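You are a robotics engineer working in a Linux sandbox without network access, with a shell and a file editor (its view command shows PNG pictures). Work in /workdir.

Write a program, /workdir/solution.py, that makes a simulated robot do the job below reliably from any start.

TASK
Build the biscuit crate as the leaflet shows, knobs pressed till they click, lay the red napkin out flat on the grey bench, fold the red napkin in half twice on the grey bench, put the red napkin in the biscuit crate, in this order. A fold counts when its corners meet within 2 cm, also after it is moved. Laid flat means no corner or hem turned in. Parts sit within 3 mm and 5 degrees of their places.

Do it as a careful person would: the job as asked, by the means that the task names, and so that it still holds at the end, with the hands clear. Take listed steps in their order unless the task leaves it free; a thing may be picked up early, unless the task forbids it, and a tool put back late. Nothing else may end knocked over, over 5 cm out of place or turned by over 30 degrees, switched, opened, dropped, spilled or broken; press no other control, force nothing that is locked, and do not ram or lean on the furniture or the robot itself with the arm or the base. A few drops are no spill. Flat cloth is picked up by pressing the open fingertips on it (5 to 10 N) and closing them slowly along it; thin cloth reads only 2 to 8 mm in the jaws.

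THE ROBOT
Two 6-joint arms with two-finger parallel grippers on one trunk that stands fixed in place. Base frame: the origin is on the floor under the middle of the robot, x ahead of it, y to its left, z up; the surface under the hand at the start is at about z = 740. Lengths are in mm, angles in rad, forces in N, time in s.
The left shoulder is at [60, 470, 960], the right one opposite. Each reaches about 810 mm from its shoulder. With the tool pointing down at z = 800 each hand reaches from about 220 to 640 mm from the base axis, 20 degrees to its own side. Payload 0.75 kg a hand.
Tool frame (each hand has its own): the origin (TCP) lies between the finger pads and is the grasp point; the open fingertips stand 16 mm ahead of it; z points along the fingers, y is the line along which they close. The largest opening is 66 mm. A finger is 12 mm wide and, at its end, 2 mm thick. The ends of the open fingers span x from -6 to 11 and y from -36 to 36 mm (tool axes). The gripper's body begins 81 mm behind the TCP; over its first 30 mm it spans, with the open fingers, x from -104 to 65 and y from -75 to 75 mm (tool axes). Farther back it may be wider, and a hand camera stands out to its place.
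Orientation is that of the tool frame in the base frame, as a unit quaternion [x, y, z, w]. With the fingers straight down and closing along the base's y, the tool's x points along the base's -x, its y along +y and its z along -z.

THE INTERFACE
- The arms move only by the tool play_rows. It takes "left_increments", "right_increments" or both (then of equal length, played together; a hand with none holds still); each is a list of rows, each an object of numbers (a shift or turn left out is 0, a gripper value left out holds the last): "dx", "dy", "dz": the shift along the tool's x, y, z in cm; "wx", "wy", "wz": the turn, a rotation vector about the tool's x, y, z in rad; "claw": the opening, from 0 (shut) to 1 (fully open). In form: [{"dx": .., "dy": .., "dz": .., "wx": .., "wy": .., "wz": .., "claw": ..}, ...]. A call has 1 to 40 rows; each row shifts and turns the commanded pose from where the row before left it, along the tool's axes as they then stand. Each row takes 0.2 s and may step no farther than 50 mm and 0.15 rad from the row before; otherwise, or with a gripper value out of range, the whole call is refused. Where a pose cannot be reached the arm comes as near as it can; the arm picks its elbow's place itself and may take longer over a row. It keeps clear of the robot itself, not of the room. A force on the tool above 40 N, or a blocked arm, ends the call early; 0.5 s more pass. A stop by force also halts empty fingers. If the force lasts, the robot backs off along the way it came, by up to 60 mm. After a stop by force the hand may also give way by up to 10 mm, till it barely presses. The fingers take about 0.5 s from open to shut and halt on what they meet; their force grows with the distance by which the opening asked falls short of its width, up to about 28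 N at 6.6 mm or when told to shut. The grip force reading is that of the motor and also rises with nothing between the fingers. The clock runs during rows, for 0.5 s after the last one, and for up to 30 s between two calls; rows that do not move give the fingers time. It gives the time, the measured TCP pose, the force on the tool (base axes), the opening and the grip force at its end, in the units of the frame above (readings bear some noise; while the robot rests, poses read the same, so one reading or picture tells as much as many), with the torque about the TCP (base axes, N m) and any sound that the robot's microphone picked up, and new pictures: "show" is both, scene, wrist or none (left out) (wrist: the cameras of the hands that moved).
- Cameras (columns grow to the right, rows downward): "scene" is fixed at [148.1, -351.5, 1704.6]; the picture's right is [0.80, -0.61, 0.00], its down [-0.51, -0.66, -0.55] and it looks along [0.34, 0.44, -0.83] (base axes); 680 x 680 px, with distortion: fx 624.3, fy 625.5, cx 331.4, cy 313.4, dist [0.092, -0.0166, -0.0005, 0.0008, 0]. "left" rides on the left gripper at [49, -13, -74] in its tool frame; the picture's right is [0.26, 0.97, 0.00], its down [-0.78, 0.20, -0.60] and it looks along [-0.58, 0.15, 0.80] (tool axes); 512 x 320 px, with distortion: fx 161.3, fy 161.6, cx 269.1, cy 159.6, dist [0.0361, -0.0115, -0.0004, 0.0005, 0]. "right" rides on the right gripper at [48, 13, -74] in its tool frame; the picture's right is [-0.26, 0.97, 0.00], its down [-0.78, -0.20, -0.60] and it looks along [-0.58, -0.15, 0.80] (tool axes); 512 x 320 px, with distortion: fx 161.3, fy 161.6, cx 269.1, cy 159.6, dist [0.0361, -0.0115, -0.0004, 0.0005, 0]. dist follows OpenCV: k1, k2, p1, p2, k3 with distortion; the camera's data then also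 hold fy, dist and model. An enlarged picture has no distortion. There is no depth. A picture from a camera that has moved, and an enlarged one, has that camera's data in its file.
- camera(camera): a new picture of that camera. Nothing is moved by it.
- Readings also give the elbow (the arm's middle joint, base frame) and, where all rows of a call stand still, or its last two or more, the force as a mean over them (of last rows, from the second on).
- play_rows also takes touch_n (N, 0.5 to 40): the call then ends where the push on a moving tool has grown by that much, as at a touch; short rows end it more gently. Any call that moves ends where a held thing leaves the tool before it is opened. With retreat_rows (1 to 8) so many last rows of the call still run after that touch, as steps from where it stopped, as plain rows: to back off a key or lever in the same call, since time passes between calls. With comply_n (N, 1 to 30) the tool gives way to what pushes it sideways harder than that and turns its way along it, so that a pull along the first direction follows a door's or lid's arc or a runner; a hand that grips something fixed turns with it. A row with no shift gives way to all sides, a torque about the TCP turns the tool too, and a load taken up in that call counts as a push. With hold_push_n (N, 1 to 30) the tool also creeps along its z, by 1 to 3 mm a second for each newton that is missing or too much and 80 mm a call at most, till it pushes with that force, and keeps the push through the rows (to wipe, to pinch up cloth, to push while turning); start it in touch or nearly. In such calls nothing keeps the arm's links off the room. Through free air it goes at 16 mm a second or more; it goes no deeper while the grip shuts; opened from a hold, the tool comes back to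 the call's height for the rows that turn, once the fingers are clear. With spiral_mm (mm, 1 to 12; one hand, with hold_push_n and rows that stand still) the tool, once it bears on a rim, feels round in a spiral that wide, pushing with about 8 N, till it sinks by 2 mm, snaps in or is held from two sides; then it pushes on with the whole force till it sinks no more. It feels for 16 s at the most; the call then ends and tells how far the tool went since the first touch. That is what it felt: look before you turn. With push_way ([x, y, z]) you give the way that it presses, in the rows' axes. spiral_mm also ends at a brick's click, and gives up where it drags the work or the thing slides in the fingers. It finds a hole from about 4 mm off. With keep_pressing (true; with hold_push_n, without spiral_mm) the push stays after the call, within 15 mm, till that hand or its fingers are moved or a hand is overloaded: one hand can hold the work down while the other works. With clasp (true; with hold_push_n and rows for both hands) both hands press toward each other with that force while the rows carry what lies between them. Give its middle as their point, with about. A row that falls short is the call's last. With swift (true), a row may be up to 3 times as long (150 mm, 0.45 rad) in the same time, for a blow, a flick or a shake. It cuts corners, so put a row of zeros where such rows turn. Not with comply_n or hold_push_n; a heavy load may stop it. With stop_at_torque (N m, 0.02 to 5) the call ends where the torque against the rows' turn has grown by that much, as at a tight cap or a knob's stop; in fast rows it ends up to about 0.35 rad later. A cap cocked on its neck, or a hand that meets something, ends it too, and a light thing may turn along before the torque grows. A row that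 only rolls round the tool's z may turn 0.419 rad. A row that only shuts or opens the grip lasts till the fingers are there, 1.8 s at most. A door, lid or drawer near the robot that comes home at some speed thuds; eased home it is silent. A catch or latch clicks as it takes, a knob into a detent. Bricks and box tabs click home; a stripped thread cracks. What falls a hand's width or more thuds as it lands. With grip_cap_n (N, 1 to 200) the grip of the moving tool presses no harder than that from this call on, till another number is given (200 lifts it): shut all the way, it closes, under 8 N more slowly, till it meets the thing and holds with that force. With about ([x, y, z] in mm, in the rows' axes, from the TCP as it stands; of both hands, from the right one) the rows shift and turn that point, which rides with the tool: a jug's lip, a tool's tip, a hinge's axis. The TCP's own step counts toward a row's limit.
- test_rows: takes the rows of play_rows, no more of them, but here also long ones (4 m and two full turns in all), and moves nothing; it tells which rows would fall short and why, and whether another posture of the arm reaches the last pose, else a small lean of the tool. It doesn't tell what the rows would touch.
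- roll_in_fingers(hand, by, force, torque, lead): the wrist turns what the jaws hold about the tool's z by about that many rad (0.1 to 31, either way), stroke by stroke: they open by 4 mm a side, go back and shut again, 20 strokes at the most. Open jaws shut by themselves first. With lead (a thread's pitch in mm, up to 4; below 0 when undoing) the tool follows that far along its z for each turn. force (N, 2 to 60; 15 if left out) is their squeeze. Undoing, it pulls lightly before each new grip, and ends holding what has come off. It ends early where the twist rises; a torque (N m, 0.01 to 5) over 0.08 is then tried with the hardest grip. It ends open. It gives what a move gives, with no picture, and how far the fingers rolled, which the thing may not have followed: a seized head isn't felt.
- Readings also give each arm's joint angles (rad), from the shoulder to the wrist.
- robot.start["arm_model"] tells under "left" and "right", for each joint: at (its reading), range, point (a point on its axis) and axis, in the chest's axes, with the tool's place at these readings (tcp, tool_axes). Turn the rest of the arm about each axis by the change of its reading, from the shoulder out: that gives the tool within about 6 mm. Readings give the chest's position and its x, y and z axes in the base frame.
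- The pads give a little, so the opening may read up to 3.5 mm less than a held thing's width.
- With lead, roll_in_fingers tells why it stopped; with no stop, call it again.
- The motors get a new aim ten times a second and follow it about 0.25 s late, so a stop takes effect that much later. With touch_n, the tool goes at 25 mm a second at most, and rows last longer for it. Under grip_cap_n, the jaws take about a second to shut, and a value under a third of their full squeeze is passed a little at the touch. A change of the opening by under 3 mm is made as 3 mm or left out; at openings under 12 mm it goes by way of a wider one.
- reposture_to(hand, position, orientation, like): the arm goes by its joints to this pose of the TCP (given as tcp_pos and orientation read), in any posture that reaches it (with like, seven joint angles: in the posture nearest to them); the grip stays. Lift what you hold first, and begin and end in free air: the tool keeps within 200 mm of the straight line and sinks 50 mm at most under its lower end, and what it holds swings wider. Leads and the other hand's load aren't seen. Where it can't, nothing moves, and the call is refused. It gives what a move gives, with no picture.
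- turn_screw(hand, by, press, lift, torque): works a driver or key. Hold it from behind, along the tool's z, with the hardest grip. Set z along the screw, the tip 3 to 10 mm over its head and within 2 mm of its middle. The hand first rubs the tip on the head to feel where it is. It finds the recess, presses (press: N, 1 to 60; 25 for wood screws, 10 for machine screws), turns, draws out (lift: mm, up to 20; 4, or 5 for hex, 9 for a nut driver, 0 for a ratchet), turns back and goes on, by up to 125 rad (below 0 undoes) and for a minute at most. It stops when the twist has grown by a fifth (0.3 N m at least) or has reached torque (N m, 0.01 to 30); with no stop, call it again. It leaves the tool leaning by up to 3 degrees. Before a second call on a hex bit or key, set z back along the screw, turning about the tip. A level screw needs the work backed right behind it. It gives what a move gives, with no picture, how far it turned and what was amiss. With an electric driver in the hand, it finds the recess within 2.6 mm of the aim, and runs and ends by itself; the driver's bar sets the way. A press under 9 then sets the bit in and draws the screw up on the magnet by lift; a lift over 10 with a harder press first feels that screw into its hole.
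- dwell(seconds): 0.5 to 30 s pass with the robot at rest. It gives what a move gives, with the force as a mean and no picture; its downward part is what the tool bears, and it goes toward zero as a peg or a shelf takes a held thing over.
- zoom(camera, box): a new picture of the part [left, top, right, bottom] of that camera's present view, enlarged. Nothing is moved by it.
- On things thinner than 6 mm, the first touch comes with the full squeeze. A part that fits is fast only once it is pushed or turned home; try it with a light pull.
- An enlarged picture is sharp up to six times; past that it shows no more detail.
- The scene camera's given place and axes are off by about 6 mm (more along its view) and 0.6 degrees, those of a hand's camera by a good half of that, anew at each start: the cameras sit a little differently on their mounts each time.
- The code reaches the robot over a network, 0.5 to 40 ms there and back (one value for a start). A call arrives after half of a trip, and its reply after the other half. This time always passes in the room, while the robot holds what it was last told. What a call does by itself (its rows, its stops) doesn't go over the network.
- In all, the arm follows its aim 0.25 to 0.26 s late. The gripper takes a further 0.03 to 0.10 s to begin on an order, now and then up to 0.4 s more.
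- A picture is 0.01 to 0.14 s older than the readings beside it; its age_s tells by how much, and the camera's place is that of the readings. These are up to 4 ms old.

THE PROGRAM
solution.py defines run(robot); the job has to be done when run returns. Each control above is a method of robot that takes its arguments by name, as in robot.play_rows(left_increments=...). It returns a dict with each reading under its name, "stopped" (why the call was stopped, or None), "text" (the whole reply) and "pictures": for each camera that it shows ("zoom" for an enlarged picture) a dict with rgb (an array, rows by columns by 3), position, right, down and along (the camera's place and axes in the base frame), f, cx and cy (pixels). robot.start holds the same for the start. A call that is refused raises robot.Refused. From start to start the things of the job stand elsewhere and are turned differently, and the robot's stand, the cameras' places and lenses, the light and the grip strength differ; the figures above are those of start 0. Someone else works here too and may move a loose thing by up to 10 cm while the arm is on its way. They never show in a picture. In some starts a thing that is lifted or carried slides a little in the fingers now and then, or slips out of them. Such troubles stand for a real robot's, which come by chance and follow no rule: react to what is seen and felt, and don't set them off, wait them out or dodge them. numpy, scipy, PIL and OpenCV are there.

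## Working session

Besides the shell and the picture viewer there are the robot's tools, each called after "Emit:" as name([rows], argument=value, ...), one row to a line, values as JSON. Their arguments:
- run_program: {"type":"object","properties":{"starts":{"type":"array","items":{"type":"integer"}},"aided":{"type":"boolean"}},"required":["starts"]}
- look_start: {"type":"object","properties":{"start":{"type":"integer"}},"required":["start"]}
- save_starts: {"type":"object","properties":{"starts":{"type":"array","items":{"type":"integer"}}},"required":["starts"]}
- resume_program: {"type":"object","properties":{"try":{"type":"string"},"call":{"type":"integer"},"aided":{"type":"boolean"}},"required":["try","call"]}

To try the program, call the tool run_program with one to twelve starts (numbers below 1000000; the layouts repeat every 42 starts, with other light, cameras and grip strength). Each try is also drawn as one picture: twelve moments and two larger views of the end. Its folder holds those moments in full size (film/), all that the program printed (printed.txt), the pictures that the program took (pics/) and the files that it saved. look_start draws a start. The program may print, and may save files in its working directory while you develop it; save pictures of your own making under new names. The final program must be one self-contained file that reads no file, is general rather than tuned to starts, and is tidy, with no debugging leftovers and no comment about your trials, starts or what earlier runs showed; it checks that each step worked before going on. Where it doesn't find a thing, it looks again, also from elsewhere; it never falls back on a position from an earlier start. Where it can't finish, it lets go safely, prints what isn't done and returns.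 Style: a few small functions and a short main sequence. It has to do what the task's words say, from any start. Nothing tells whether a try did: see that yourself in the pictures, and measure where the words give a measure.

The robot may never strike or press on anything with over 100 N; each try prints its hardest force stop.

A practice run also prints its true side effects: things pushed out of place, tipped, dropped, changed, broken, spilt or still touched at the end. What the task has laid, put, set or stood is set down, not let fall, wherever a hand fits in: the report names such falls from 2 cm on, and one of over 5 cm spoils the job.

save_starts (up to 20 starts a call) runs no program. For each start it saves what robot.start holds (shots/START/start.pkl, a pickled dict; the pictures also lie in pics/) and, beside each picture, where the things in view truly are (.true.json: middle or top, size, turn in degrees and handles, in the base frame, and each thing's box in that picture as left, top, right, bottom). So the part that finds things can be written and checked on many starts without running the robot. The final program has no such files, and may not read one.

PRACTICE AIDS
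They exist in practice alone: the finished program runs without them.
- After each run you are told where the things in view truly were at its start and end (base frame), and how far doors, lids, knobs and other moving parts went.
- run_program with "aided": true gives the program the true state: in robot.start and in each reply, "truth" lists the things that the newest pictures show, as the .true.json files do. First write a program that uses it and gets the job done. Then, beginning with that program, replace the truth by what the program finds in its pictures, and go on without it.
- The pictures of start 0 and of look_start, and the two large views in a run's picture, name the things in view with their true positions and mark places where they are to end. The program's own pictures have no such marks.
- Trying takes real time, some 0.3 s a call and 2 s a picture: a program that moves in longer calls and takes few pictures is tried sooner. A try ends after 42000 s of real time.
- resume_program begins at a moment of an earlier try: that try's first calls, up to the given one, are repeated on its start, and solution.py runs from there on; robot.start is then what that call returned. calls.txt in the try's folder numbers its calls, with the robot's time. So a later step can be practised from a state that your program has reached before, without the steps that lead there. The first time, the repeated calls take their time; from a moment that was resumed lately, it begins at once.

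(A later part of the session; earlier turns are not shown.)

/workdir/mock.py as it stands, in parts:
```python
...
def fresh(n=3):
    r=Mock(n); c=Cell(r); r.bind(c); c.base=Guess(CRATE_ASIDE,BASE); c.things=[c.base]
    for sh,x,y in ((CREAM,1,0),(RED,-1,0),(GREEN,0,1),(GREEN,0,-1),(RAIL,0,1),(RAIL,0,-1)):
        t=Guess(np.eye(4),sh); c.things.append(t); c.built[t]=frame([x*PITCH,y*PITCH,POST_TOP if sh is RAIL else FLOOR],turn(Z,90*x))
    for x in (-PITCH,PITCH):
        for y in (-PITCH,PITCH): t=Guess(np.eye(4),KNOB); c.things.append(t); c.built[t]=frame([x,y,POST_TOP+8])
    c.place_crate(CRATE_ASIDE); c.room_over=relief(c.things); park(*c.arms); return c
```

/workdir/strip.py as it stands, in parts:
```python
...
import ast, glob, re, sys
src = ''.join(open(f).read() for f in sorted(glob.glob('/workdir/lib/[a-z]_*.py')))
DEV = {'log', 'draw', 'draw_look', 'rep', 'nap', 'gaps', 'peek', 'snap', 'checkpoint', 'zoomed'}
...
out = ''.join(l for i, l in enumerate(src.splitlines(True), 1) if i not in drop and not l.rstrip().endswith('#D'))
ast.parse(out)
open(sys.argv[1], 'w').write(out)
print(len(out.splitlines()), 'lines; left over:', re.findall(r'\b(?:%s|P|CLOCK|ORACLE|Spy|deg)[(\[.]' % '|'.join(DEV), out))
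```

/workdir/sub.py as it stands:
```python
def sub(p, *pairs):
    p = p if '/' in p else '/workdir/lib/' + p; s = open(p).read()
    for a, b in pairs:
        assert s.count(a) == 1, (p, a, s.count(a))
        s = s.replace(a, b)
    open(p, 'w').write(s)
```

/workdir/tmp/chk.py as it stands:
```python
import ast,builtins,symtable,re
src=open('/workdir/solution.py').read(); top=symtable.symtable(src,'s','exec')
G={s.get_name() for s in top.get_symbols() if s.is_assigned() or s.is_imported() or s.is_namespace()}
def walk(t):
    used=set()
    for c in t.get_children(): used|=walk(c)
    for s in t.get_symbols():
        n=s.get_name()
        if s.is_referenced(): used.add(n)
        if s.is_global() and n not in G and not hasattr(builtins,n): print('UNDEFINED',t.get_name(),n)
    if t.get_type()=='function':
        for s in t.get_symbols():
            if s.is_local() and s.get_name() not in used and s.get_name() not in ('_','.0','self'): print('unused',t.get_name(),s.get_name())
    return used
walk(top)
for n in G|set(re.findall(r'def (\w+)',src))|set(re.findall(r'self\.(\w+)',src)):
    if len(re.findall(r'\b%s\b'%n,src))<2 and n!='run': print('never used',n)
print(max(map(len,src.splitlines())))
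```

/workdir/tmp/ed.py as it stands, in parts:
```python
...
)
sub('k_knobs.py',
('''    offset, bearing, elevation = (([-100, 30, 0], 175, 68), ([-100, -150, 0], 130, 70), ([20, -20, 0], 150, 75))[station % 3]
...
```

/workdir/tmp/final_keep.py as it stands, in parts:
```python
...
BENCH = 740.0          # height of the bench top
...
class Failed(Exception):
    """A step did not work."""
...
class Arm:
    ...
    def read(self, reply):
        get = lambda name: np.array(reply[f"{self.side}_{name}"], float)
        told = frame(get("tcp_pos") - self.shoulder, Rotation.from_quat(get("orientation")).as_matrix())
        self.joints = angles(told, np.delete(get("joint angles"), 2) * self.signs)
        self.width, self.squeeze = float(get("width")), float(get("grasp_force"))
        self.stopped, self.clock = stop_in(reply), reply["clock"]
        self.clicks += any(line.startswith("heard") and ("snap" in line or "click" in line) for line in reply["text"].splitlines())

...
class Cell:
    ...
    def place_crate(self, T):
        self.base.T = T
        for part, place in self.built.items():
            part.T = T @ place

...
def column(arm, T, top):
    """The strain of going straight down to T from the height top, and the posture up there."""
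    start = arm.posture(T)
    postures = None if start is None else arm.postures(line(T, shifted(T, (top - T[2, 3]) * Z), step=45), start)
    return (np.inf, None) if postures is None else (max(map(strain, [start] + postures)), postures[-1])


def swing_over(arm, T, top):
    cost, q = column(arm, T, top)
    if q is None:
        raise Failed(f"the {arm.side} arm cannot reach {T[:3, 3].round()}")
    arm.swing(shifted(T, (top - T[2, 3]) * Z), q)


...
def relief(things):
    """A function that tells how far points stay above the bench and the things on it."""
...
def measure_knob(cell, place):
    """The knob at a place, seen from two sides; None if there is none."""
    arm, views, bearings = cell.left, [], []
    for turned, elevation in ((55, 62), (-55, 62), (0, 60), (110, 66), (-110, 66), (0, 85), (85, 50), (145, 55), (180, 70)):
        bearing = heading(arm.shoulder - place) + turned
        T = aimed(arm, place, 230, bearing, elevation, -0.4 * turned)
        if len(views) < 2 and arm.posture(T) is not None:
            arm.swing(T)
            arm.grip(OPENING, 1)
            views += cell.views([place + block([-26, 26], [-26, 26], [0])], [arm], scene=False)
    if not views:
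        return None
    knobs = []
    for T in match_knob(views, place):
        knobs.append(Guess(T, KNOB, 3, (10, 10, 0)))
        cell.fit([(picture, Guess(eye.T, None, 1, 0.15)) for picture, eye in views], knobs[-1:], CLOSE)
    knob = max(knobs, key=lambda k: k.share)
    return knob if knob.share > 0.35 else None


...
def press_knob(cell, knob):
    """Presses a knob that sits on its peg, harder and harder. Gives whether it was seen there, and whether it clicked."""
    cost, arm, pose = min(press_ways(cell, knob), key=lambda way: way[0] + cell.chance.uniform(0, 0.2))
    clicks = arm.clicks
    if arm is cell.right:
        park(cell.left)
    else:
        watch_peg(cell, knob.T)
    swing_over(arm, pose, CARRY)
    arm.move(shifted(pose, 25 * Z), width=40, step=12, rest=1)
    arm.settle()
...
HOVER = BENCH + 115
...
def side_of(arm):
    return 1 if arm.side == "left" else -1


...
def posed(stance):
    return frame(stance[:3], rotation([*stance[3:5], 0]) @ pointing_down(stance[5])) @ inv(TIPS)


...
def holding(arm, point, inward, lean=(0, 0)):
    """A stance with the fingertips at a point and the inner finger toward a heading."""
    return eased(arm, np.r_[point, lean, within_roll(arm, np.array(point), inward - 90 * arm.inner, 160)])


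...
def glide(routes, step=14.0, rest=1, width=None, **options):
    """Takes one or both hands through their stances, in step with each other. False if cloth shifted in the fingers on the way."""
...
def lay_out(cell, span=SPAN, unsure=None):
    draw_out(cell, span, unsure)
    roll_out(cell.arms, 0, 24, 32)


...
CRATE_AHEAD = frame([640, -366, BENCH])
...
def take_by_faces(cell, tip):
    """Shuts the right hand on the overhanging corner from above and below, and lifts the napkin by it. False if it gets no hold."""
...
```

```bash
cd /workdir && cat > tmp/e.py <<'EOF'
from sub import sub
sub('k_knobs.py', ("arm, views, bearings = cell.left, [], []", "arm, views = cell.left, []"),
    ("    cost, arm, pose = min(press_ways", "    _, arm, pose = min(press_ways"))
import glob
for f in glob.glob('lib/[a-z]_*.py'):
    s=open(f).read()
    if "    cost, q = column(arm, T, top)\n    if q is None:\n        raise Failed(f\"the {arm.side} arm cannot reach" in s:
        open(f,'w').write(s.replace("    cost, q = column(arm, T, top)\n    if q is None:\n        raise Failed(f\"the {arm.side} arm cannot reach","    q = column(arm, T, top)[1]\n    if q is None:\n        raise Failed(f\"the {arm.side} arm cannot reach"))
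        print('ok',f)
s=open('strip.py').read()
s=s.replace("ast.parse(out)\n","out = re.sub(r'(except [^\\n]*?) as reason:\\n(?![^\\n]*reason)', r'\\1:\\n', out)\nast.parse(out)\n")
open('strip.py','w').write(s)
EOF
PYTHONPATH=. python3 tmp/e.py && python3 strip.py solution.py && grep -n "reason" solution.py; grep -n "bearings" solution.py; sed -n '/^def press_knob/,/^def /p' solution.py | grep -n "cost\|_ "; python3 tmp/chk.py | grep -v "^unused"; cat > tmp/mk1.py <<'EOF'
exec(open('mock.py').read())
c=fresh()
c.bench_end=-545
c.place_crate(CRATE_AHEAD); c.room_over=relief(c.things)
c.right.inner=1
print(take_by_faces(c, np.array([368,-589,741.])))
c=fresh()
for a in c.arms: a.inner=-side_of(a)
for a in c.arms:
    swing_over(a, posed(holding(a,[450,side_of(a)*130,BENCH+3],0)), HOVER)
glide({a:[holding(a,[450,side_of(a)*130,BENCH+3],0)] for a in c.arms},14,1,0)
lay_out(c); print('ok', c.robot.t)
EOF
timeout 300 python3 tmp/mk1.py 2>&1 | tail; diff tmp/final_keep.py solution.py
```

```text
ok lib/j_crate.py
2575 lines; left over: ['log(', 'log(']
1768:    """After a stop: cloth that shifts in the fingers is no reason to break off, but anything else is."""
2573:    except (Failed, robot.Refused) as reason:
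2574:        print(f"Not done: {reason}.")
152
   raised right 0.00 10.00
TRACE shut 0.50 1.50
False
lay out 269.00 [0, 0]
ok 30.6
715c715
<         except self.robot.Refused as reason:
---
>         except self.robot.Refused:
937c937
<     cost, q = column(arm, T, top)
---
>     q = column(arm, T, top)[1]
1265c1265
<     arm, views, bearings = cell.left, [], []
---
>     arm, views = cell.left, []
1403c1403
<     cost, arm, pose = min(press_ways(cell, knob), key=lambda way: way[0] + cell.chance.uniform(0, 0.2))
---
>     _, arm, pose = min(press_ways(cell, knob), key=lambda way: way[0] + cell.chance.uniform(0, 0.2))
2529c2529
<         except (Failed, cell.robot.Refused) as reason:
---
>         except (Failed, cell.robot.Refused):
```

```bash
cd /workdir && grep -n "log(" solution.py; python3 -c "import solution; print('imports')"; cp -r lib lib_v24; cp solution.py tmp/final_keep.py
```

```text
100:        logs = np.log(self.smooth / np.float32(white) + 4)
1257:    for _, place in sorted(spots, key=lambda spot: abs(np.log(spot[0] / 480))):
imports
```

Emit:
run_program(starts=[126,127,128,129,130,131,132,133,134,135,136,137])

```text
start 126: the program ran to its end; ended at 3157 s after 1864 calls; force stops 1, the hardest at 44 N; side effects: none; picture: runs/173_start126/film.png
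truly, at the start (base frame, mm): crate base middle [485.0, 131.0, 779.0], turned -85.0 degrees; green fir side middle [483.0, 438.0, 773.0], turned 2.0 degrees; red star side middle [484.0, 403.0, 773.0], turned 2.0 degrees; cream arched side middle [485.0, 368.0, 784.0], turned 2.0 degrees; green fir side middle [486.0, 333.0, 773.0], turned 2.0 degrees; handle rail middle [481.0, 519.0, 781.0], turned 2.0 degrees; handle rail middle [482.0, 476.0, 781.0], turned 2.0 degrees; red corner knob middle [264.0, 328.0, 751.0], turned 56.0 degrees; red corner knob middle [301.0, 440.0, 759.0], turned 31.0 degrees; red corner knob middle [288.0, 263.0, 751.0], turned -155.0 degrees; red corner knob middle [348.0, 335.0, 759.0], turned -107.0 degrees; red napkin middle [483.0, -229.0, 757.0], its own corners [[442.0, -255.0, 740.0], [388.0, -229.0, 757.0], [435.0, -199.0, 771.0], [572.0, -304.0, 741.0]], 25% lying open; grey bench top [645.0, 30.0, 740.0], turned 90.0 degrees; biscuit crate top [485.0, 131.0, 749.0], turned -85.0 degrees; crate parts board middle [459.0, 422.0, 750.0], turned -88.0 degrees
truly, at the end (base frame, mm): crate base middle [628.0, -370.0, 779.0], turned -91.0 degrees; green fir side middle [626.0, -485.0, 775.0], turned 179.0 degrees; red star side middle [513.0, -368.0, 775.0], turned -91.0 degrees; cream arched side middle [743.0, -372.0, 786.0], turned 89.0 degrees; green fir side middle [629.0, -255.0, 775.0], turned -1.0 degrees; handle rail middle [626.0, -486.0, 822.0], turned 179.0 degrees; handle rail middle [629.0, -255.0, 822.0], turned -1.0 degrees; red corner knob middle [744.0, -257.0, 823.0], turned -151.0 degrees; red corner knob middle [511.0, -483.0, 823.0], turned 80.0 degrees; red corner knob middle [514.0, -253.0, 823.0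], turned -119.0 degrees; red corner knob middle [741.0, -487.0, 823.0], turned 115.0 degrees; red napkin middle [631.0, -391.0, 757.0], its own corners [[713.0, -455.0, 753.0], [713.0, -458.0, 752.0], [711.0, -461.0, 755.0], [716.0, -457.0, 754.0]], 24% lying open; grey bench top [645.0, 30.0, 740.0], turned 90.0 degrees; biscuit crate top [628.0, -370.0, 749.0], turned -91.0 degrees; crate parts board middle [459.0, 422.0, 750.0], turned -88.0 degrees

start 127: the program ran to its end; ended at 7948 s after 4189 calls; force stops 0; side effects: none; picture: runs/173_start127/film.png
truly, at the start (base frame, mm): crate base middle [428.0, 26.0, 779.0], turned -88.0 degrees; green fir side middle [484.0, 419.0, 773.0], turned 4.0 degrees; red star side middle [487.0, 384.0, 773.0], turned 4.0 degrees; cream arched side middle [490.0, 350.0, 784.0], turned 4.0 degrees; green fir side middle [492.0, 315.0, 773.0], turned 4.0 degrees; handle rail middle [478.0, 500.0, 781.0], turned 4.0 degrees; handle rail middle [482.0, 457.0, 781.0], turned 4.0 degrees; red corner knob middle [303.0, 522.0, 751.0], turned 95.0 degrees; red corner knob middle [303.0, 435.0, 759.0], turned 140.0 degrees; red corner knob middle [284.0, 374.0, 751.0], turned 58.0 degrees; red corner knob middle [369.0, 271.0, 752.0], turned -51.0 degrees; red napkin middle [483.0, -229.0, 757.0], its own corners [[441.0, -255.0, 740.0], [388.0, -229.0, 757.0], [434.0, -199.0, 771.0], [572.0, -304.0, 741.0]], 25% lying open; biscuit crate top [428.0, 26.0, 749.0], turned -88.0 degrees; crate parts board middle [461.0, 403.0, 750.0], turned -86.0 degrees
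truly, at the end (base frame, mm): crate base middle [392.0, -392.0, 779.0], turned -91.0 degrees; green fir side middle [390.0, -507.0, 775.0], turned 179.0 degrees; red star side middle [276.0, -392.0, 775.0], turned -91.0 degrees; cream arched side middle [506.0, -394.0, 786.0], turned 89.0 degrees; green fir side middle [392.0, -277.0, 775.0], turned -1.0 degrees; handle rail middle [390.0, -507.0, 822.0], turned 180.0 degrees; handle rail middle [392.0, -277.0, 822.0], turned -1.0 degrees; red corner knob middle [508.0, -278.0, 823.0], turned -12.0 degrees; red corner knob middle [505.0, -508.0, 823.0], turned 170.0 degrees; red corner knob middle [275.0, -506.0, 823.0], turned 32.0 degrees; red corner knob middle [278.0, -276.0, 823.0], turned -97.0 degrees; red napkin middle [488.0, -7.0, 743.0], its own corners [[419.0, -217.0, 741.0], [554.0, -93.0, 757.0], [585.0, 204.0, 756.0], [297.0, 78.0, 741.0]], 81% lying open; grey bench top [645.0, 30.0, 740.0], turned 90.0 degrees; biscuit crate top [392.0, -392.0, 749.0], turned -91.0 degrees; crate parts board middle [460.0, 402.0, 750.0], turned -86.0 degrees
Not done: the napkin is not laid flat.

start 128: the program ran to its end; ended at 2811 s after 1643 calls; force stops 2, the hardest at 47 N; side effects: none; picture: runs/173_start128/film.png
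truly, at the start (base frame, mm): crate base middle [460.0, 90.0, 779.0], turned -100.0 degrees; green fir side middle [475.0, 405.0, 773.0], turned 0.0 degrees; red star side middle [475.0, 370.0, 773.0], turned 0.0 degrees; cream arched side middle [475.0, 335.0, 784.0], turned 0.0 degrees; green fir side middle [475.0, 300.0, 773.0], turned 0.0 degrees; handle rail middle [475.0, 486.0, 781.0], turned 0.0 degrees; handle rail middle [475.0, 443.0, 781.0], turned 0.0 degrees; red corner knob middle [286.0, 512.0, 751.0], turned 104.0 degrees; red corner knob middle [305.0, 384.0, 759.0], turned 51.0 degrees; red corner knob middle [274.0, 318.0, 751.0], turned -160.0 degrees; red corner knob middle [280.0, 243.0, 751.0], turned -152.0 degrees; red napkin middle [483.0, -229.0, 757.0], its own corners [[442.0, -255.0, 740.0], [388.0, -229.0, 757.0], [435.0, -199.0, 771.0], [572.0, -304.0, 741.0]], 25% lying open; grey bench top [645.0, 30.0, 740.0], turned 90.0 degrees; biscuit crate top [460.0, 90.0, 749.0], turned -100.0 degrees; crate parts board middle [450.0, 390.0, 750.0], turned -90.0 degrees
truly, at the end (base frame, mm): crate base middle [640.0, -371.0, 779.0], turned -91.0 degrees; green fir side middle [636.0, -487.0, 775.0], turned 179.0 degrees; red star side middle [525.0, -369.0, 775.0], turned -91.0 degrees; cream arched side middle [755.0, -374.0, 786.0], turned 89.0 degrees; green fir side middle [643.0, -256.0, 775.0], turned -1.0 degrees; handle rail middle [637.0, -487.0, 822.0], turned 179.0 degrees; handle rail middle [643.0, -256.0, 822.0], turned -1.0 degrees; red corner knob middle [527.0, -253.0, 823.0], turned -146.0 degrees; red corner knob middle [752.0, -489.0, 823.0], turned 111.0 degrees; red corner knob middle [757.0, -259.0,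 823.0], turned -13.0 degrees; red corner knob middle [522.0, -483.0, 823.0], turned 151.0 degrees; red napkin middle [644.0, -373.0, 754.0], its own corners [[709.0, -453.0, 759.0], [707.0, -462.0, 752.0], [707.0, -460.0, 753.0], [711.0, -452.0, 753.0]], 26% lying open; grey bench top [645.0, 30.0, 740.0], turned 90.0 degrees; biscuit crate top [640.0, -371.0, 749.0], turned -91.0 degrees; crate parts board middle [450.0, 389.0, 750.0], turned -90.0 degrees

start 129: the program ran to its end; ended at 7630 s after 4165 calls; force stops 5, the hardest at 56 N; side effects: none; picture: runs/173_start129/film.png
truly, at the start (base frame, mm): crate base middle [493.0, 64.0, 779.0], turned -78.0 degrees; green fir side middle [475.0, 405.0, 773.0], turned 0.0 degrees; red star side middle [475.0, 370.0, 773.0], turned 0.0 degrees; cream arched side middle [475.0, 335.0, 784.0], turned 0.0 degrees; green fir side middle [475.0, 300.0, 773.0], turned 0.0 degrees; handle rail middle [475.0, 486.0, 781.0], turned 0.0 degrees; handle rail middle [475.0, 443.0, 781.0], turned 0.0 degrees; red corner knob middle [302.0, 489.0, 759.0], turned -78.0 degrees; red corner knob middle [277.0, 421.0, 752.0], turned 149.0 degrees; red corner knob middle [320.0, 347.0, 759.0], turned -102.0 degrees; red corner knob middle [268.0, 248.0, 750.0], turned -119.0 degrees; red napkin middle [428.0, -245.0, 756.0], its own corners [[388.0, -284.0, 741.0], [329.0, -238.0, 754.0], [415.0, -145.0, 741.0], [532.0, -329.0, 741.0]], 35% lying open; grey bench top [645.0, 30.0, 740.0], turned 90.0 degrees; biscuit crate top [493.0, 64.0, 749.0], turned -78.0 degrees
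truly, at the end (base frame, mm): crate base middle [376.0, -395.0, 779.0], turned -91.0 degrees; green fir side middle [373.0, -510.0, 775.0], turned 179.0 degrees; red star side middle [261.0, -393.0, 775.0], turned -91.0 degrees; cream arched side middle [491.0, -397.0, 786.0], turned 89.0 degrees; green fir side middle [378.0, -280.0, 775.0], turned -1.0 degrees; handle rail middle [373.0, -511.0, 822.0], turned 179.0 degrees; handle rail middle [379.0, -280.0, 822.0], turned -1.0 degrees; red corner knob middle [263.0, -278.0, 823.0], turned 87.0 degrees; red corner knob middle [488.0, -513.0, 823.0], turned 53.0 degrees; red corner knob middle [493.0, -283.0, 823.0], turned 137.0 degrees; red corner knob middle [258.0, -508.0, 823.0], turned -138.0 degrees; red napkin middle [536.0, -1.0, 744.0], its own corners [[609.0, -76.0, 743.0], [577.0, -75.0, 761.0], [622.0, -77.0, 759.0], [594.0, -86.0, 741.0]], 25% lying open; grey bench top [645.0, 30.0, 740.0], turned 90.0 degrees; biscuit crate top [376.0, -395.0, 749.0], turned -91.0 degrees; crate parts board middle [451.0, 390.0, 750.0], turned -90.0 degrees
Not done: the napkin's corners do not meet.

start 130: the program ran to its end; ended at 1689 s after 1089 calls; force stops 0; side effects: none; picture: runs/173_start130/film.png
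truly, at the start (base frame, mm): crate base middle [402.0, 104.0, 779.0], turned -93.0 degrees; green fir side middle [475.0, 405.0, 773.0], turned 0.0 degrees; red star side middle [475.0, 370.0, 773.0], turned 0.0 degrees; cream arched side middle [475.0, 335.0, 784.0], turned 0.0 degrees; green fir side middle [475.0, 300.0, 773.0], turned 0.0 degrees; handle rail middle [475.0, 486.0, 781.0], turned 0.0 degrees; handle rail middle [475.0, 443.0, 781.0], turned 0.0 degrees; red corner knob middle [310.0, 470.0, 762.0], turned -90.0 degrees; red corner knob middle [364.0, 251.0, 751.0], turned -106.0 degrees; red corner knob middle [300.0, 333.0, 759.0], turned -122.0 degrees; red corner knob middle [302.0, 524.0, 751.0], turned 61.0 degrees; red napkin middle [483.0, -229.0, 757.0], its own corners [[441.0, -255.0, 740.0], [388.0, -229.0, 757.0], [434.0, -199.0, 771.0], [572.0, -304.0, 741.0]], 25% lying open; grey bench top [645.0, 30.0, 740.0], turned 90.0 degrees; biscuit crate top [402.0, 104.0, 749.0], turned -93.0 degrees; crate parts board middle [450.0, 390.0, 750.0], turned -90.0 degrees
truly, at the end (base frame, mm): crate base middle [640.0, -371.0, 779.0], turned -92.0 degrees; green fir side middle [637.0, -486.0, 775.0], turned 178.0 degrees; red star side middle [526.0, -368.0, 775.0], turned -92.0 degrees; cream arched side middle [755.0, -375.0, 786.0], turned 88.0 degrees; green fir side middle [644.0, -256.0, 775.0], turned -2.0 degrees; handle rail middle [636.0, -486.0, 822.0], turned 178.0 degrees; handle rail middle [643.0, -257.0, 822.0], turned -2.0 degrees; red corner knob middle [529.0, -253.0, 823.0], turned -142.0 degrees; red corner knob middle [752.0, -489.0, 823.0], turned 5.0 degrees; red corner knob middle [522.0, -483.0, 823.0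], turned 145.0 degrees; red corner knob middle [759.0, -259.0, 823.0], turned -171.0 degrees; red napkin middle [647.0, -375.0, 753.0], its own corners [[722.0, -453.0, 751.0], [727.0, -452.0, 751.0], [716.0, -462.0, 755.0], [701.0, -438.0, 751.0]], 26% lying open; grey bench top [645.0, 30.0, 740.0], turned 90.0 degrees; biscuit crate top [640.0, -371.0, 749.0], turned -92.0 degrees; crate parts board middle [450.0, 390.0, 750.0], turned -90.0 degrees

start 131: the program ran to its end; ended at 1620 s after 1038 calls; force stops 1, the hardest at 50 N; side effects: none; picture: runs/173_start131/film.png
truly, at the start (base frame, mm): crate base middle [435.0, 98.0, 779.0], turned -83.0 degrees; green fir side middle [469.0, 404.0, 773.0], turned 3.0 degrees; red star side middle [471.0, 369.0, 773.0], turned 3.0 degrees; cream arched side middle [473.0, 334.0, 784.0], turned 3.0 degrees; green fir side middle [475.0, 299.0, 773.0], turned 3.0 degrees; handle rail middle [465.0, 485.0, 781.0], turned 3.0 degrees; handle rail middle [467.0, 442.0, 781.0], turned 3.0 degrees; red corner knob middle [309.0, 509.0, 751.0], turned 95.0 degrees; red corner knob middle [304.0, 442.0, 759.0], turned -123.0 degrees; red corner knob middle [258.0, 345.0, 751.0], turned 161.0 degrees; red corner knob middle [330.0, 303.0, 759.0], turned -12.0 degrees; red napkin middle [483.0, -229.0, 757.0], its own corners [[442.0, -255.0, 740.0], [388.0, -229.0, 757.0], [435.0, -199.0, 771.0], [572.0, -304.0, 741.0]], 25% lying open; biscuit crate top [435.0, 98.0, 749.0], turned -83.0 degrees; crate parts board middle [445.0, 388.0, 750.0], turned -87.0 degrees; biscuit crate leaflet middle [765.0, 155.0, 873.0], turned -85.0 degrees
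truly, at the end (base frame, mm): crate base middle [637.0, -371.0, 779.0], turned -92.0 degrees; green fir side middle [633.0, -487.0, 775.0], turned 178.0 degrees; red star side middle [522.0, -369.0, 775.0], turned -92.0 degrees; cream arched side middle [752.0, -375.0, 786.0], turned 88.0 degrees; green fir side middle [641.0, -257.0, 775.0], turned -2.0 degrees; handle rail middle [633.0, -487.0, 822.0], turned 178.0 degrees; handle rail middle [640.0, -257.0, 822.0], turned -2.0 degrees; red corner knob middle [748.0, -490.0, 823.0], turned -35.0 degrees; red corner knob middle [525.0, -253.0, 823.0], turned -143.0 degrees; red corner knob middle [518.0, -483.0, 823.0], turned 35.0 degrees; red corner knob middle [755.0, -260.0, 823.0], turned 60.0 degrees; red napkin middle [629.0, -378.0, 754.0], its own corners [[701.0, -448.0, 756.0], [710.0, -441.0, 751.0], [714.0, -434.0, 751.0], [714.0, -440.0, 753.0]], 25% lying open; grey bench top [645.0, 30.0, 740.0], turned 90.0 degrees; biscuit crate top [637.0, -371.0, 749.0], turned -92.0 degrees; crate parts board middle [445.0, 387.0, 750.0], turned -87.0 degrees

start 132: the program ran to its end; ended at 2658 s after 1521 calls; force stops 1, the hardest at 48 N; side effects: none; picture: runs/173_start132/film.png
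truly, at the start (base frame, mm): crate base middle [427.0, 42.0, 779.0], turned -91.0 degrees; green fir side middle [475.0, 405.0, 773.0], turned 0.0 degrees; red star side middle [475.0, 370.0, 773.0], turned 0.0 degrees; cream arched side middle [475.0, 335.0, 784.0], turned 0.0 degrees; green fir side middle [475.0, 300.0, 773.0], turned 0.0 degrees; handle rail middle [475.0, 486.0, 781.0], turned 0.0 degrees; handle rail middle [475.0, 443.0, 781.0], turned 0.0 degrees; red corner knob middle [310.0, 470.0, 762.0], turned -90.0 degrees; red corner knob middle [280.0, 520.0, 751.0], turned 84.0 degrees; red corner knob middle [337.0, 377.0, 759.0], turned -105.0 degrees; red corner knob middle [275.0, 308.0, 751.0], turned -123.0 degrees; red napkin middle [483.0, -229.0, 757.0], its own corners [[441.0, -255.0, 740.0], [388.0, -229.0, 757.0], [434.0, -199.0, 771.0], [572.0, -304.0, 741.0]], 25% lying open; grey bench top [645.0, 30.0, 740.0], turned 90.0 degrees; biscuit crate top [427.0, 42.0, 749.0], turned -91.0 degrees; crate parts board middle [450.0, 390.0, 750.0], turned -90.0 degrees
truly, at the end (base frame, mm): crate base middle [638.0, -367.0, 779.0], turned -91.0 degrees; green fir side middle [637.0, -483.0, 775.0], turned 179.0 degrees; red star side middle [524.0, -367.0, 775.0], turned -91.0 degrees; cream arched side middle [753.0, -369.0, 786.0], turned 89.0 degrees; green fir side middle [639.0, -252.0, 775.0], turned -1.0 degrees; handle rail middle [637.0, -483.0, 822.0], turned 179.0 degrees; handle rail middle [639.0, -252.0, 821.0], turned -1.0 degrees; red corner knob middle [524.0, -251.0, 823.0], turned -117.0 degrees; red corner knob middle [522.0, -481.0, 823.0], turned 145.0 degrees; red corner knob middle [752.0, -483.0, 823.0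], turned 109.0 degrees; red corner knob middle [754.0, -253.0, 823.0], turned 133.0 degrees; red napkin middle [650.0, -385.0, 755.0], its own corners [[727.0, -451.0, 755.0], [726.0, -456.0, 755.0], [718.0, -460.0, 761.0], [722.0, -454.0, 763.0]], 25% lying open; grey bench top [645.0, 30.0, 740.0], turned 90.0 degrees; biscuit crate top [638.0, -367.0, 749.0], turned -91.0 degrees; crate parts board middle [449.0, 390.0, 750.0], turned -90.0 degrees

start 133: the program ran to its end; ended at 1683 s after 1147 calls; force stops 0; side effects: none; picture: runs/173_start133/film.png
truly, at the start (base frame, mm): crate base middle [476.0, 62.0, 779.0], turned -84.0 degrees; green fir side middle [499.0, 402.0, 773.0], turned -1.0 degrees; red star side middle [498.0, 367.0, 773.0], turned -1.0 degrees; cream arched side middle [497.0, 332.0, 784.0], turned -1.0 degrees; green fir side middle [496.0, 297.0, 773.0], turned -1.0 degrees; handle rail middle [501.0, 483.0, 781.0], turned -1.0 degrees; handle rail middle [500.0, 440.0, 781.0], turned -1.0 degrees; red corner knob middle [361.0, 208.0, 751.0], turned -113.0 degrees; red corner knob middle [282.0, 258.0, 751.0], turned -77.0 degrees; red corner knob middle [343.0, 455.0, 759.0], turned 124.0 degrees; red corner knob middle [320.0, 407.0, 759.0], turned 24.0 degrees; red napkin middle [425.0, -206.0, 754.0], its own corners [[397.0, -250.0, 741.0], [331.0, -202.0, 741.0], [399.0, -81.0, 747.0], [529.0, -258.0, 743.0]], 35% lying open; grey bench top [645.0, 30.0, 740.0], turned 90.0 degrees; biscuit crate top [476.0, 62.0, 749.0], turned -84.0 degrees
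truly, at the end (base frame, mm): crate base middle [633.0, -364.0, 779.0], turned -90.0 degrees; green fir side middle [631.0, -479.0, 775.0], turned 179.0 degrees; red star side middle [518.0, -362.0, 775.0], turned -90.0 degrees; cream arched side middle [747.0, -366.0, 786.0], turned -90.0 degrees; green fir side middle [633.0, -249.0, 775.0], turned 0.0 degrees; handle rail middle [632.0, -479.0, 822.0], turned 180.0 degrees; handle rail middle [634.0, -249.0, 821.0], turned 0.0 degrees; red corner knob middle [747.0, -480.0, 823.0], turned 90.0 degrees; red corner knob middle [748.0, -250.0, 823.0], turned 111.0 degrees; red corner knob middle [517.0, -478.0, 823.0], turned 42.0 degrees; red corner knob middle [518.0, -248.0, 823.0], turned -126.0 degrees; red napkin middle [635.0, -364.0, 752.0], its own corners [[711.0, -443.0, 752.0], [721.0, -438.0, 753.0], [706.0, -445.0, 754.0], [708.0, -446.0, 751.0]], 27% lying open; grey bench top [645.0, 30.0, 740.0], turned 90.0 degrees; biscuit crate top [633.0, -364.0, 749.0], turned -90.0 degrees; crate parts board middle [472.0, 388.0, 750.0], turned -92.0 degrees

start 134: the program ran to its end; ended at 1715 s after 1102 calls; force stops 0; side effects: none; picture: runs/173_start134/film.png
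truly, at the start (base frame, mm): crate base middle [453.0, 37.0, 779.0], turned -94.0 degrees; green fir side middle [475.0, 405.0, 773.0], turned 0.0 degrees; red star side middle [475.0, 370.0, 773.0], turned 0.0 degrees; cream arched side middle [475.0, 335.0, 784.0], turned 0.0 degrees; green fir side middle [475.0, 300.0, 773.0], turned 0.0 degrees; handle rail middle [475.0, 486.0, 781.0], turned 0.0 degrees; handle rail middle [475.0, 443.0, 781.0], turned 0.0 degrees; red corner knob middle [321.0, 253.0, 751.0], turned -108.0 degrees; red corner knob middle [309.0, 559.0, 751.0], turned -146.0 degrees; red corner knob middle [310.0, 363.0, 762.0], turned -90.0 degrees; red corner knob middle [310.0, 310.0, 762.0], turned -90.0 degrees; red napkin middle [412.0, -228.0, 756.0], its own corners [[368.0, -260.0, 741.0], [331.0, -180.0, 741.0], [420.0, -91.0, 741.0], [509.0, -326.0, 741.0]], 34% lying open; grey bench top [645.0, 30.0, 740.0], turned 90.0 degrees; biscuit crate top [453.0, 37.0, 749.0], turned -94.0 degrees; crate parts board middle [450.0, 390.0, 750.0], turned -90.0 degrees
truly, at the end (base frame, mm): crate base middle [640.0, -367.0, 779.0], turned -90.0 degrees; green fir side middle [639.0, -483.0, 775.0], turned 180.0 degrees; red star side middle [525.0, -367.0, 775.0], turned -90.0 degrees; cream arched side middle [755.0, -367.0, 786.0], turned 90.0 degrees; green fir side middle [641.0, -253.0, 775.0], turned 0.0 degrees; handle rail middle [639.0, -483.0, 822.0], turned 180.0 degrees; handle rail middle [641.0, -253.0, 822.0], turned 0.0 degrees; red corner knob middle [755.0, -483.0, 823.0], turned 34.0 degrees; red corner knob middle [525.0, -482.0, 823.0], turned -154.0 degrees; red corner knob middle [525.0, -252.0, 823.0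], turned -114.0 degrees; red corner knob middle [755.0, -253.0, 823.0], turned -142.0 degrees; red napkin middle [650.0, -375.0, 756.0], its own corners [[716.0, -457.0, 761.0], [720.0, -455.0, 756.0], [723.0, -456.0, 756.0], [723.0, -458.0, 751.0]], 24% lying open; grey bench top [645.0, 30.0, 740.0], turned 90.0 degrees; biscuit crate top [640.0, -367.0, 749.0], turned -90.0 degrees; crate parts board middle [448.0, 390.0, 750.0], turned -90.0 degrees

start 135: the program ran to its end; ended at 2613 s after 1590 calls; force stops 3, the hardest at 53 N; side effects: none; picture: runs/173_start135/film.png
truly, at the start (base frame, mm): crate base middle [463.0, 80.0, 779.0], turned -98.0 degrees; green fir side middle [472.0, 407.0, 773.0], turned -3.0 degrees; red star side middle [471.0, 372.0, 773.0], turned -3.0 degrees; cream arched side middle [469.0, 337.0, 784.0], turned -3.0 degrees; green fir side middle [467.0, 303.0, 773.0], turned -3.0 degrees; handle rail middle [477.0, 488.0, 781.0], turned -3.0 degrees; handle rail middle [475.0, 445.0, 781.0], turned -3.0 degrees; red corner knob middle [268.0, 470.0, 751.0], turned -178.0 degrees; red corner knob middle [308.0, 428.0, 762.0], turned -93.0 degrees; red corner knob middle [290.0, 337.0, 759.0], turned -26.0 degrees; red corner knob middle [316.0, 277.0, 751.0], turned -80.0 degrees; red napkin middle [483.0, -229.0, 757.0], its own corners [[441.0, -255.0, 740.0], [388.0, -229.0, 757.0], [434.0, -199.0, 771.0], [572.0, -304.0, 741.0]], 25% lying open; grey bench top [645.0, 30.0, 740.0], turned 90.0 degrees; crate parts board middle [447.0, 394.0, 750.0], turned -93.0 degrees
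truly, at the end (base frame, mm): crate base middle [638.0, -372.0, 779.0], turned -92.0 degrees; green fir side middle [634.0, -486.0, 775.0], turned 178.0 degrees; red star side middle [524.0, -367.0, 775.0], turned -92.0 degrees; cream arched side middle [753.0, -377.0, 786.0], turned 88.0 degrees; green fir side middle [644.0, -256.0, 775.0], turned -2.0 degrees; handle rail middle [633.0, -487.0, 821.0], turned 178.0 degrees; handle rail middle [643.0, -257.0, 822.0], turned -2.0 degrees; red corner knob middle [528.0, -252.0, 823.0], turned -70.0 degrees; red corner knob middle [758.0, -262.0, 823.0], turned 144.0 degrees; red corner knob middle [518.0, -482.0, 823.0], turned 34.0 degrees; red corner knob middle [748.0, -491.0, 823.0], turned 151.0 degrees; red napkin middle [646.0, -375.0, 756.0], its own corners [[712.0, -463.0, 751.0], [704.0, -464.0, 756.0], [718.0, -457.0, 758.0], [702.0, -462.0, 759.0]], 25% lying open; grey bench top [645.0, 30.0, 740.0], turned 90.0 degrees; biscuit crate top [638.0, -372.0, 749.0], turned -92.0 degrees; crate parts board middle [445.0, 394.0, 750.0], turned -93.0 degrees

start 136: the program ran to its end; ended at 2954 s after 1692 calls; force stops 1, the hardest at 52 N; side effects: none; picture: runs/173_start136/film.png
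truly, at the start (base frame, mm): crate base middle [442.0, 86.0, 779.0], turned -74.0 degrees; green fir side middle [481.0, 398.0, 773.0], turned -1.0 degrees; red star side middle [480.0, 363.0, 773.0], turned -1.0 degrees; cream arched side middle [479.0, 328.0, 784.0], turned -1.0 degrees; green fir side middle [479.0, 293.0, 773.0], turned -1.0 degrees; handle rail middle [483.0, 479.0, 781.0], turned -1.0 degrees; handle rail middle [482.0, 436.0, 781.0], turned -1.0 degrees; red corner knob middle [317.0, 466.0, 762.0], turned -91.0 degrees; red corner knob middle [311.0, 435.0, 759.0], turned 64.0 degrees; red corner knob middle [334.0, 359.0, 759.0], turned -72.0 degrees; red corner knob middle [289.0, 521.0, 751.0], turned 74.0 degrees; red napkin middle [438.0, -242.0, 757.0], its own corners [[389.0, -267.0, 741.0], [367.0, -227.0, 793.0], [409.0, -139.0, 741.0], [535.0, -332.0, 741.0]], 29% lying open; grey bench top [645.0, 30.0, 740.0], turned 90.0 degrees; biscuit crate top [442.0, 86.0, 749.0], turned -74.0 degrees; crate parts board middle [456.0, 383.0, 750.0], turned -91.0 degrees
truly, at the end (base frame, mm): crate base middle [631.0, -376.0, 779.0], turned -92.0 degrees; green fir side middle [627.0, -491.0, 775.0], turned 178.0 degrees; red star side middle [517.0, -374.0, 775.0], turned -92.0 degrees; cream arched side middle [746.0, -379.0, 786.0], turned 88.0 degrees; green fir side middle [635.0, -261.0, 775.0], turned -2.0 degrees; handle rail middle [627.0, -492.0, 822.0], turned 178.0 degrees; handle rail middle [634.0, -262.0, 822.0], turned -2.0 degrees; red corner knob middle [513.0, -488.0, 823.0], turned 96.0 degrees; red corner knob middle [743.0, -495.0, 823.0], turned 154.0 degrees; red corner knob middle [520.0, -258.0, 823.0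], turned -98.0 degrees; red corner knob middle [750.0, -265.0, 823.0], turned 91.0 degrees; red napkin middle [623.0, -387.0, 754.0], its own corners [[709.0, -432.0, 751.0], [695.0, -472.0, 751.0], [697.0, -458.0, 759.0], [681.0, -436.0, 756.0]], 26% lying open; grey bench top [645.0, 30.0, 740.0], turned 90.0 degrees; biscuit crate top [631.0, -376.0, 749.0], turned -92.0 degrees; crate parts board middle [454.0, 384.0, 750.0], turned -91.0 degrees

start 137: the program ran to its end; ended at 6876 s after 3581 calls; force stops 2, the hardest at 47 N; side effects: none; picture: runs/173_start137/film.png
truly, at the start (base frame, mm): crate base middle [474.0, 113.0, 779.0], turned -98.0 degrees; green fir side middle [488.0, 453.0, 773.0], turned 4.0 degrees; red star side middle [490.0, 418.0, 773.0], turned 4.0 degrees; cream arched side middle [492.0, 383.0, 784.0], turned 4.0 degrees; green fir side middle [495.0, 348.0, 773.0], turned 4.0 degrees; handle rail middle [482.0, 534.0, 781.0], turned 4.0 degrees; handle rail middle [485.0, 491.0, 781.0], turned 4.0 degrees; red corner knob middle [316.0, 535.0, 758.0], turned 38.0 degrees; red corner knob middle [283.0, 464.0, 751.0], turned 68.0 degrees; red corner knob middle [277.0, 413.0, 751.0], turned 69.0 degrees; red corner knob middle [319.0, 327.0, 759.0], turned -81.0 degrees; red napkin middle [440.0, -150.0, 758.0], its own corners [[399.0, -193.0, 741.0], [344.0, -123.0, 755.0], [399.0, -32.0, 741.0], [522.0, -210.0, 742.0]], 30% lying open; grey bench top [645.0, 80.0, 740.0], turned 90.0 degrees; biscuit crate top [474.0, 113.0, 749.0], turned -98.0 degrees; crate parts board middle [464.0, 436.0, 750.0], turned -86.0 degrees
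truly, at the end (base frame, mm): crate base middle [636.0, -369.0, 779.0], turned -90.0 degrees; green fir side middle [636.0, -484.0, 775.0], turned 180.0 degrees; red star side middle [522.0, -369.0, 775.0], turned -90.0 degrees; cream arched side middle [751.0, -369.0, 786.0], turned 90.0 degrees; green fir side middle [637.0, -254.0, 775.0], turned 0.0 degrees; handle rail middle [635.0, -484.0, 822.0], turned 180.0 degrees; handle rail middle [636.0, -254.0, 822.0], turned 0.0 degrees; red corner knob middle [751.0, -484.0, 823.0], turned 103.0 degrees; red corner knob middle [521.0, -483.0, 823.0], turned 145.0 degrees; red corner knob middle [751.0, -254.0, 823.0], turned 92.0 degrees; red corner knob middle [521.0, -253.0, 823.0], turned -106.0 degrees; red napkin middle [645.0, -374.0, 755.0], its own corners [[732.0, -443.0, 752.0], [721.0, -451.0, 751.0], [732.0, -444.0, 760.0], [709.0, -446.0, 763.0]], 25% lying open; grey bench top [645.0, 80.0, 740.0], turned 90.0 degrees; biscuit crate top [636.0, -369.0, 749.0], turned -90.0 degrees; crate parts board middle [464.0, 436.0, 750.0], turned -86.0 degrees
```

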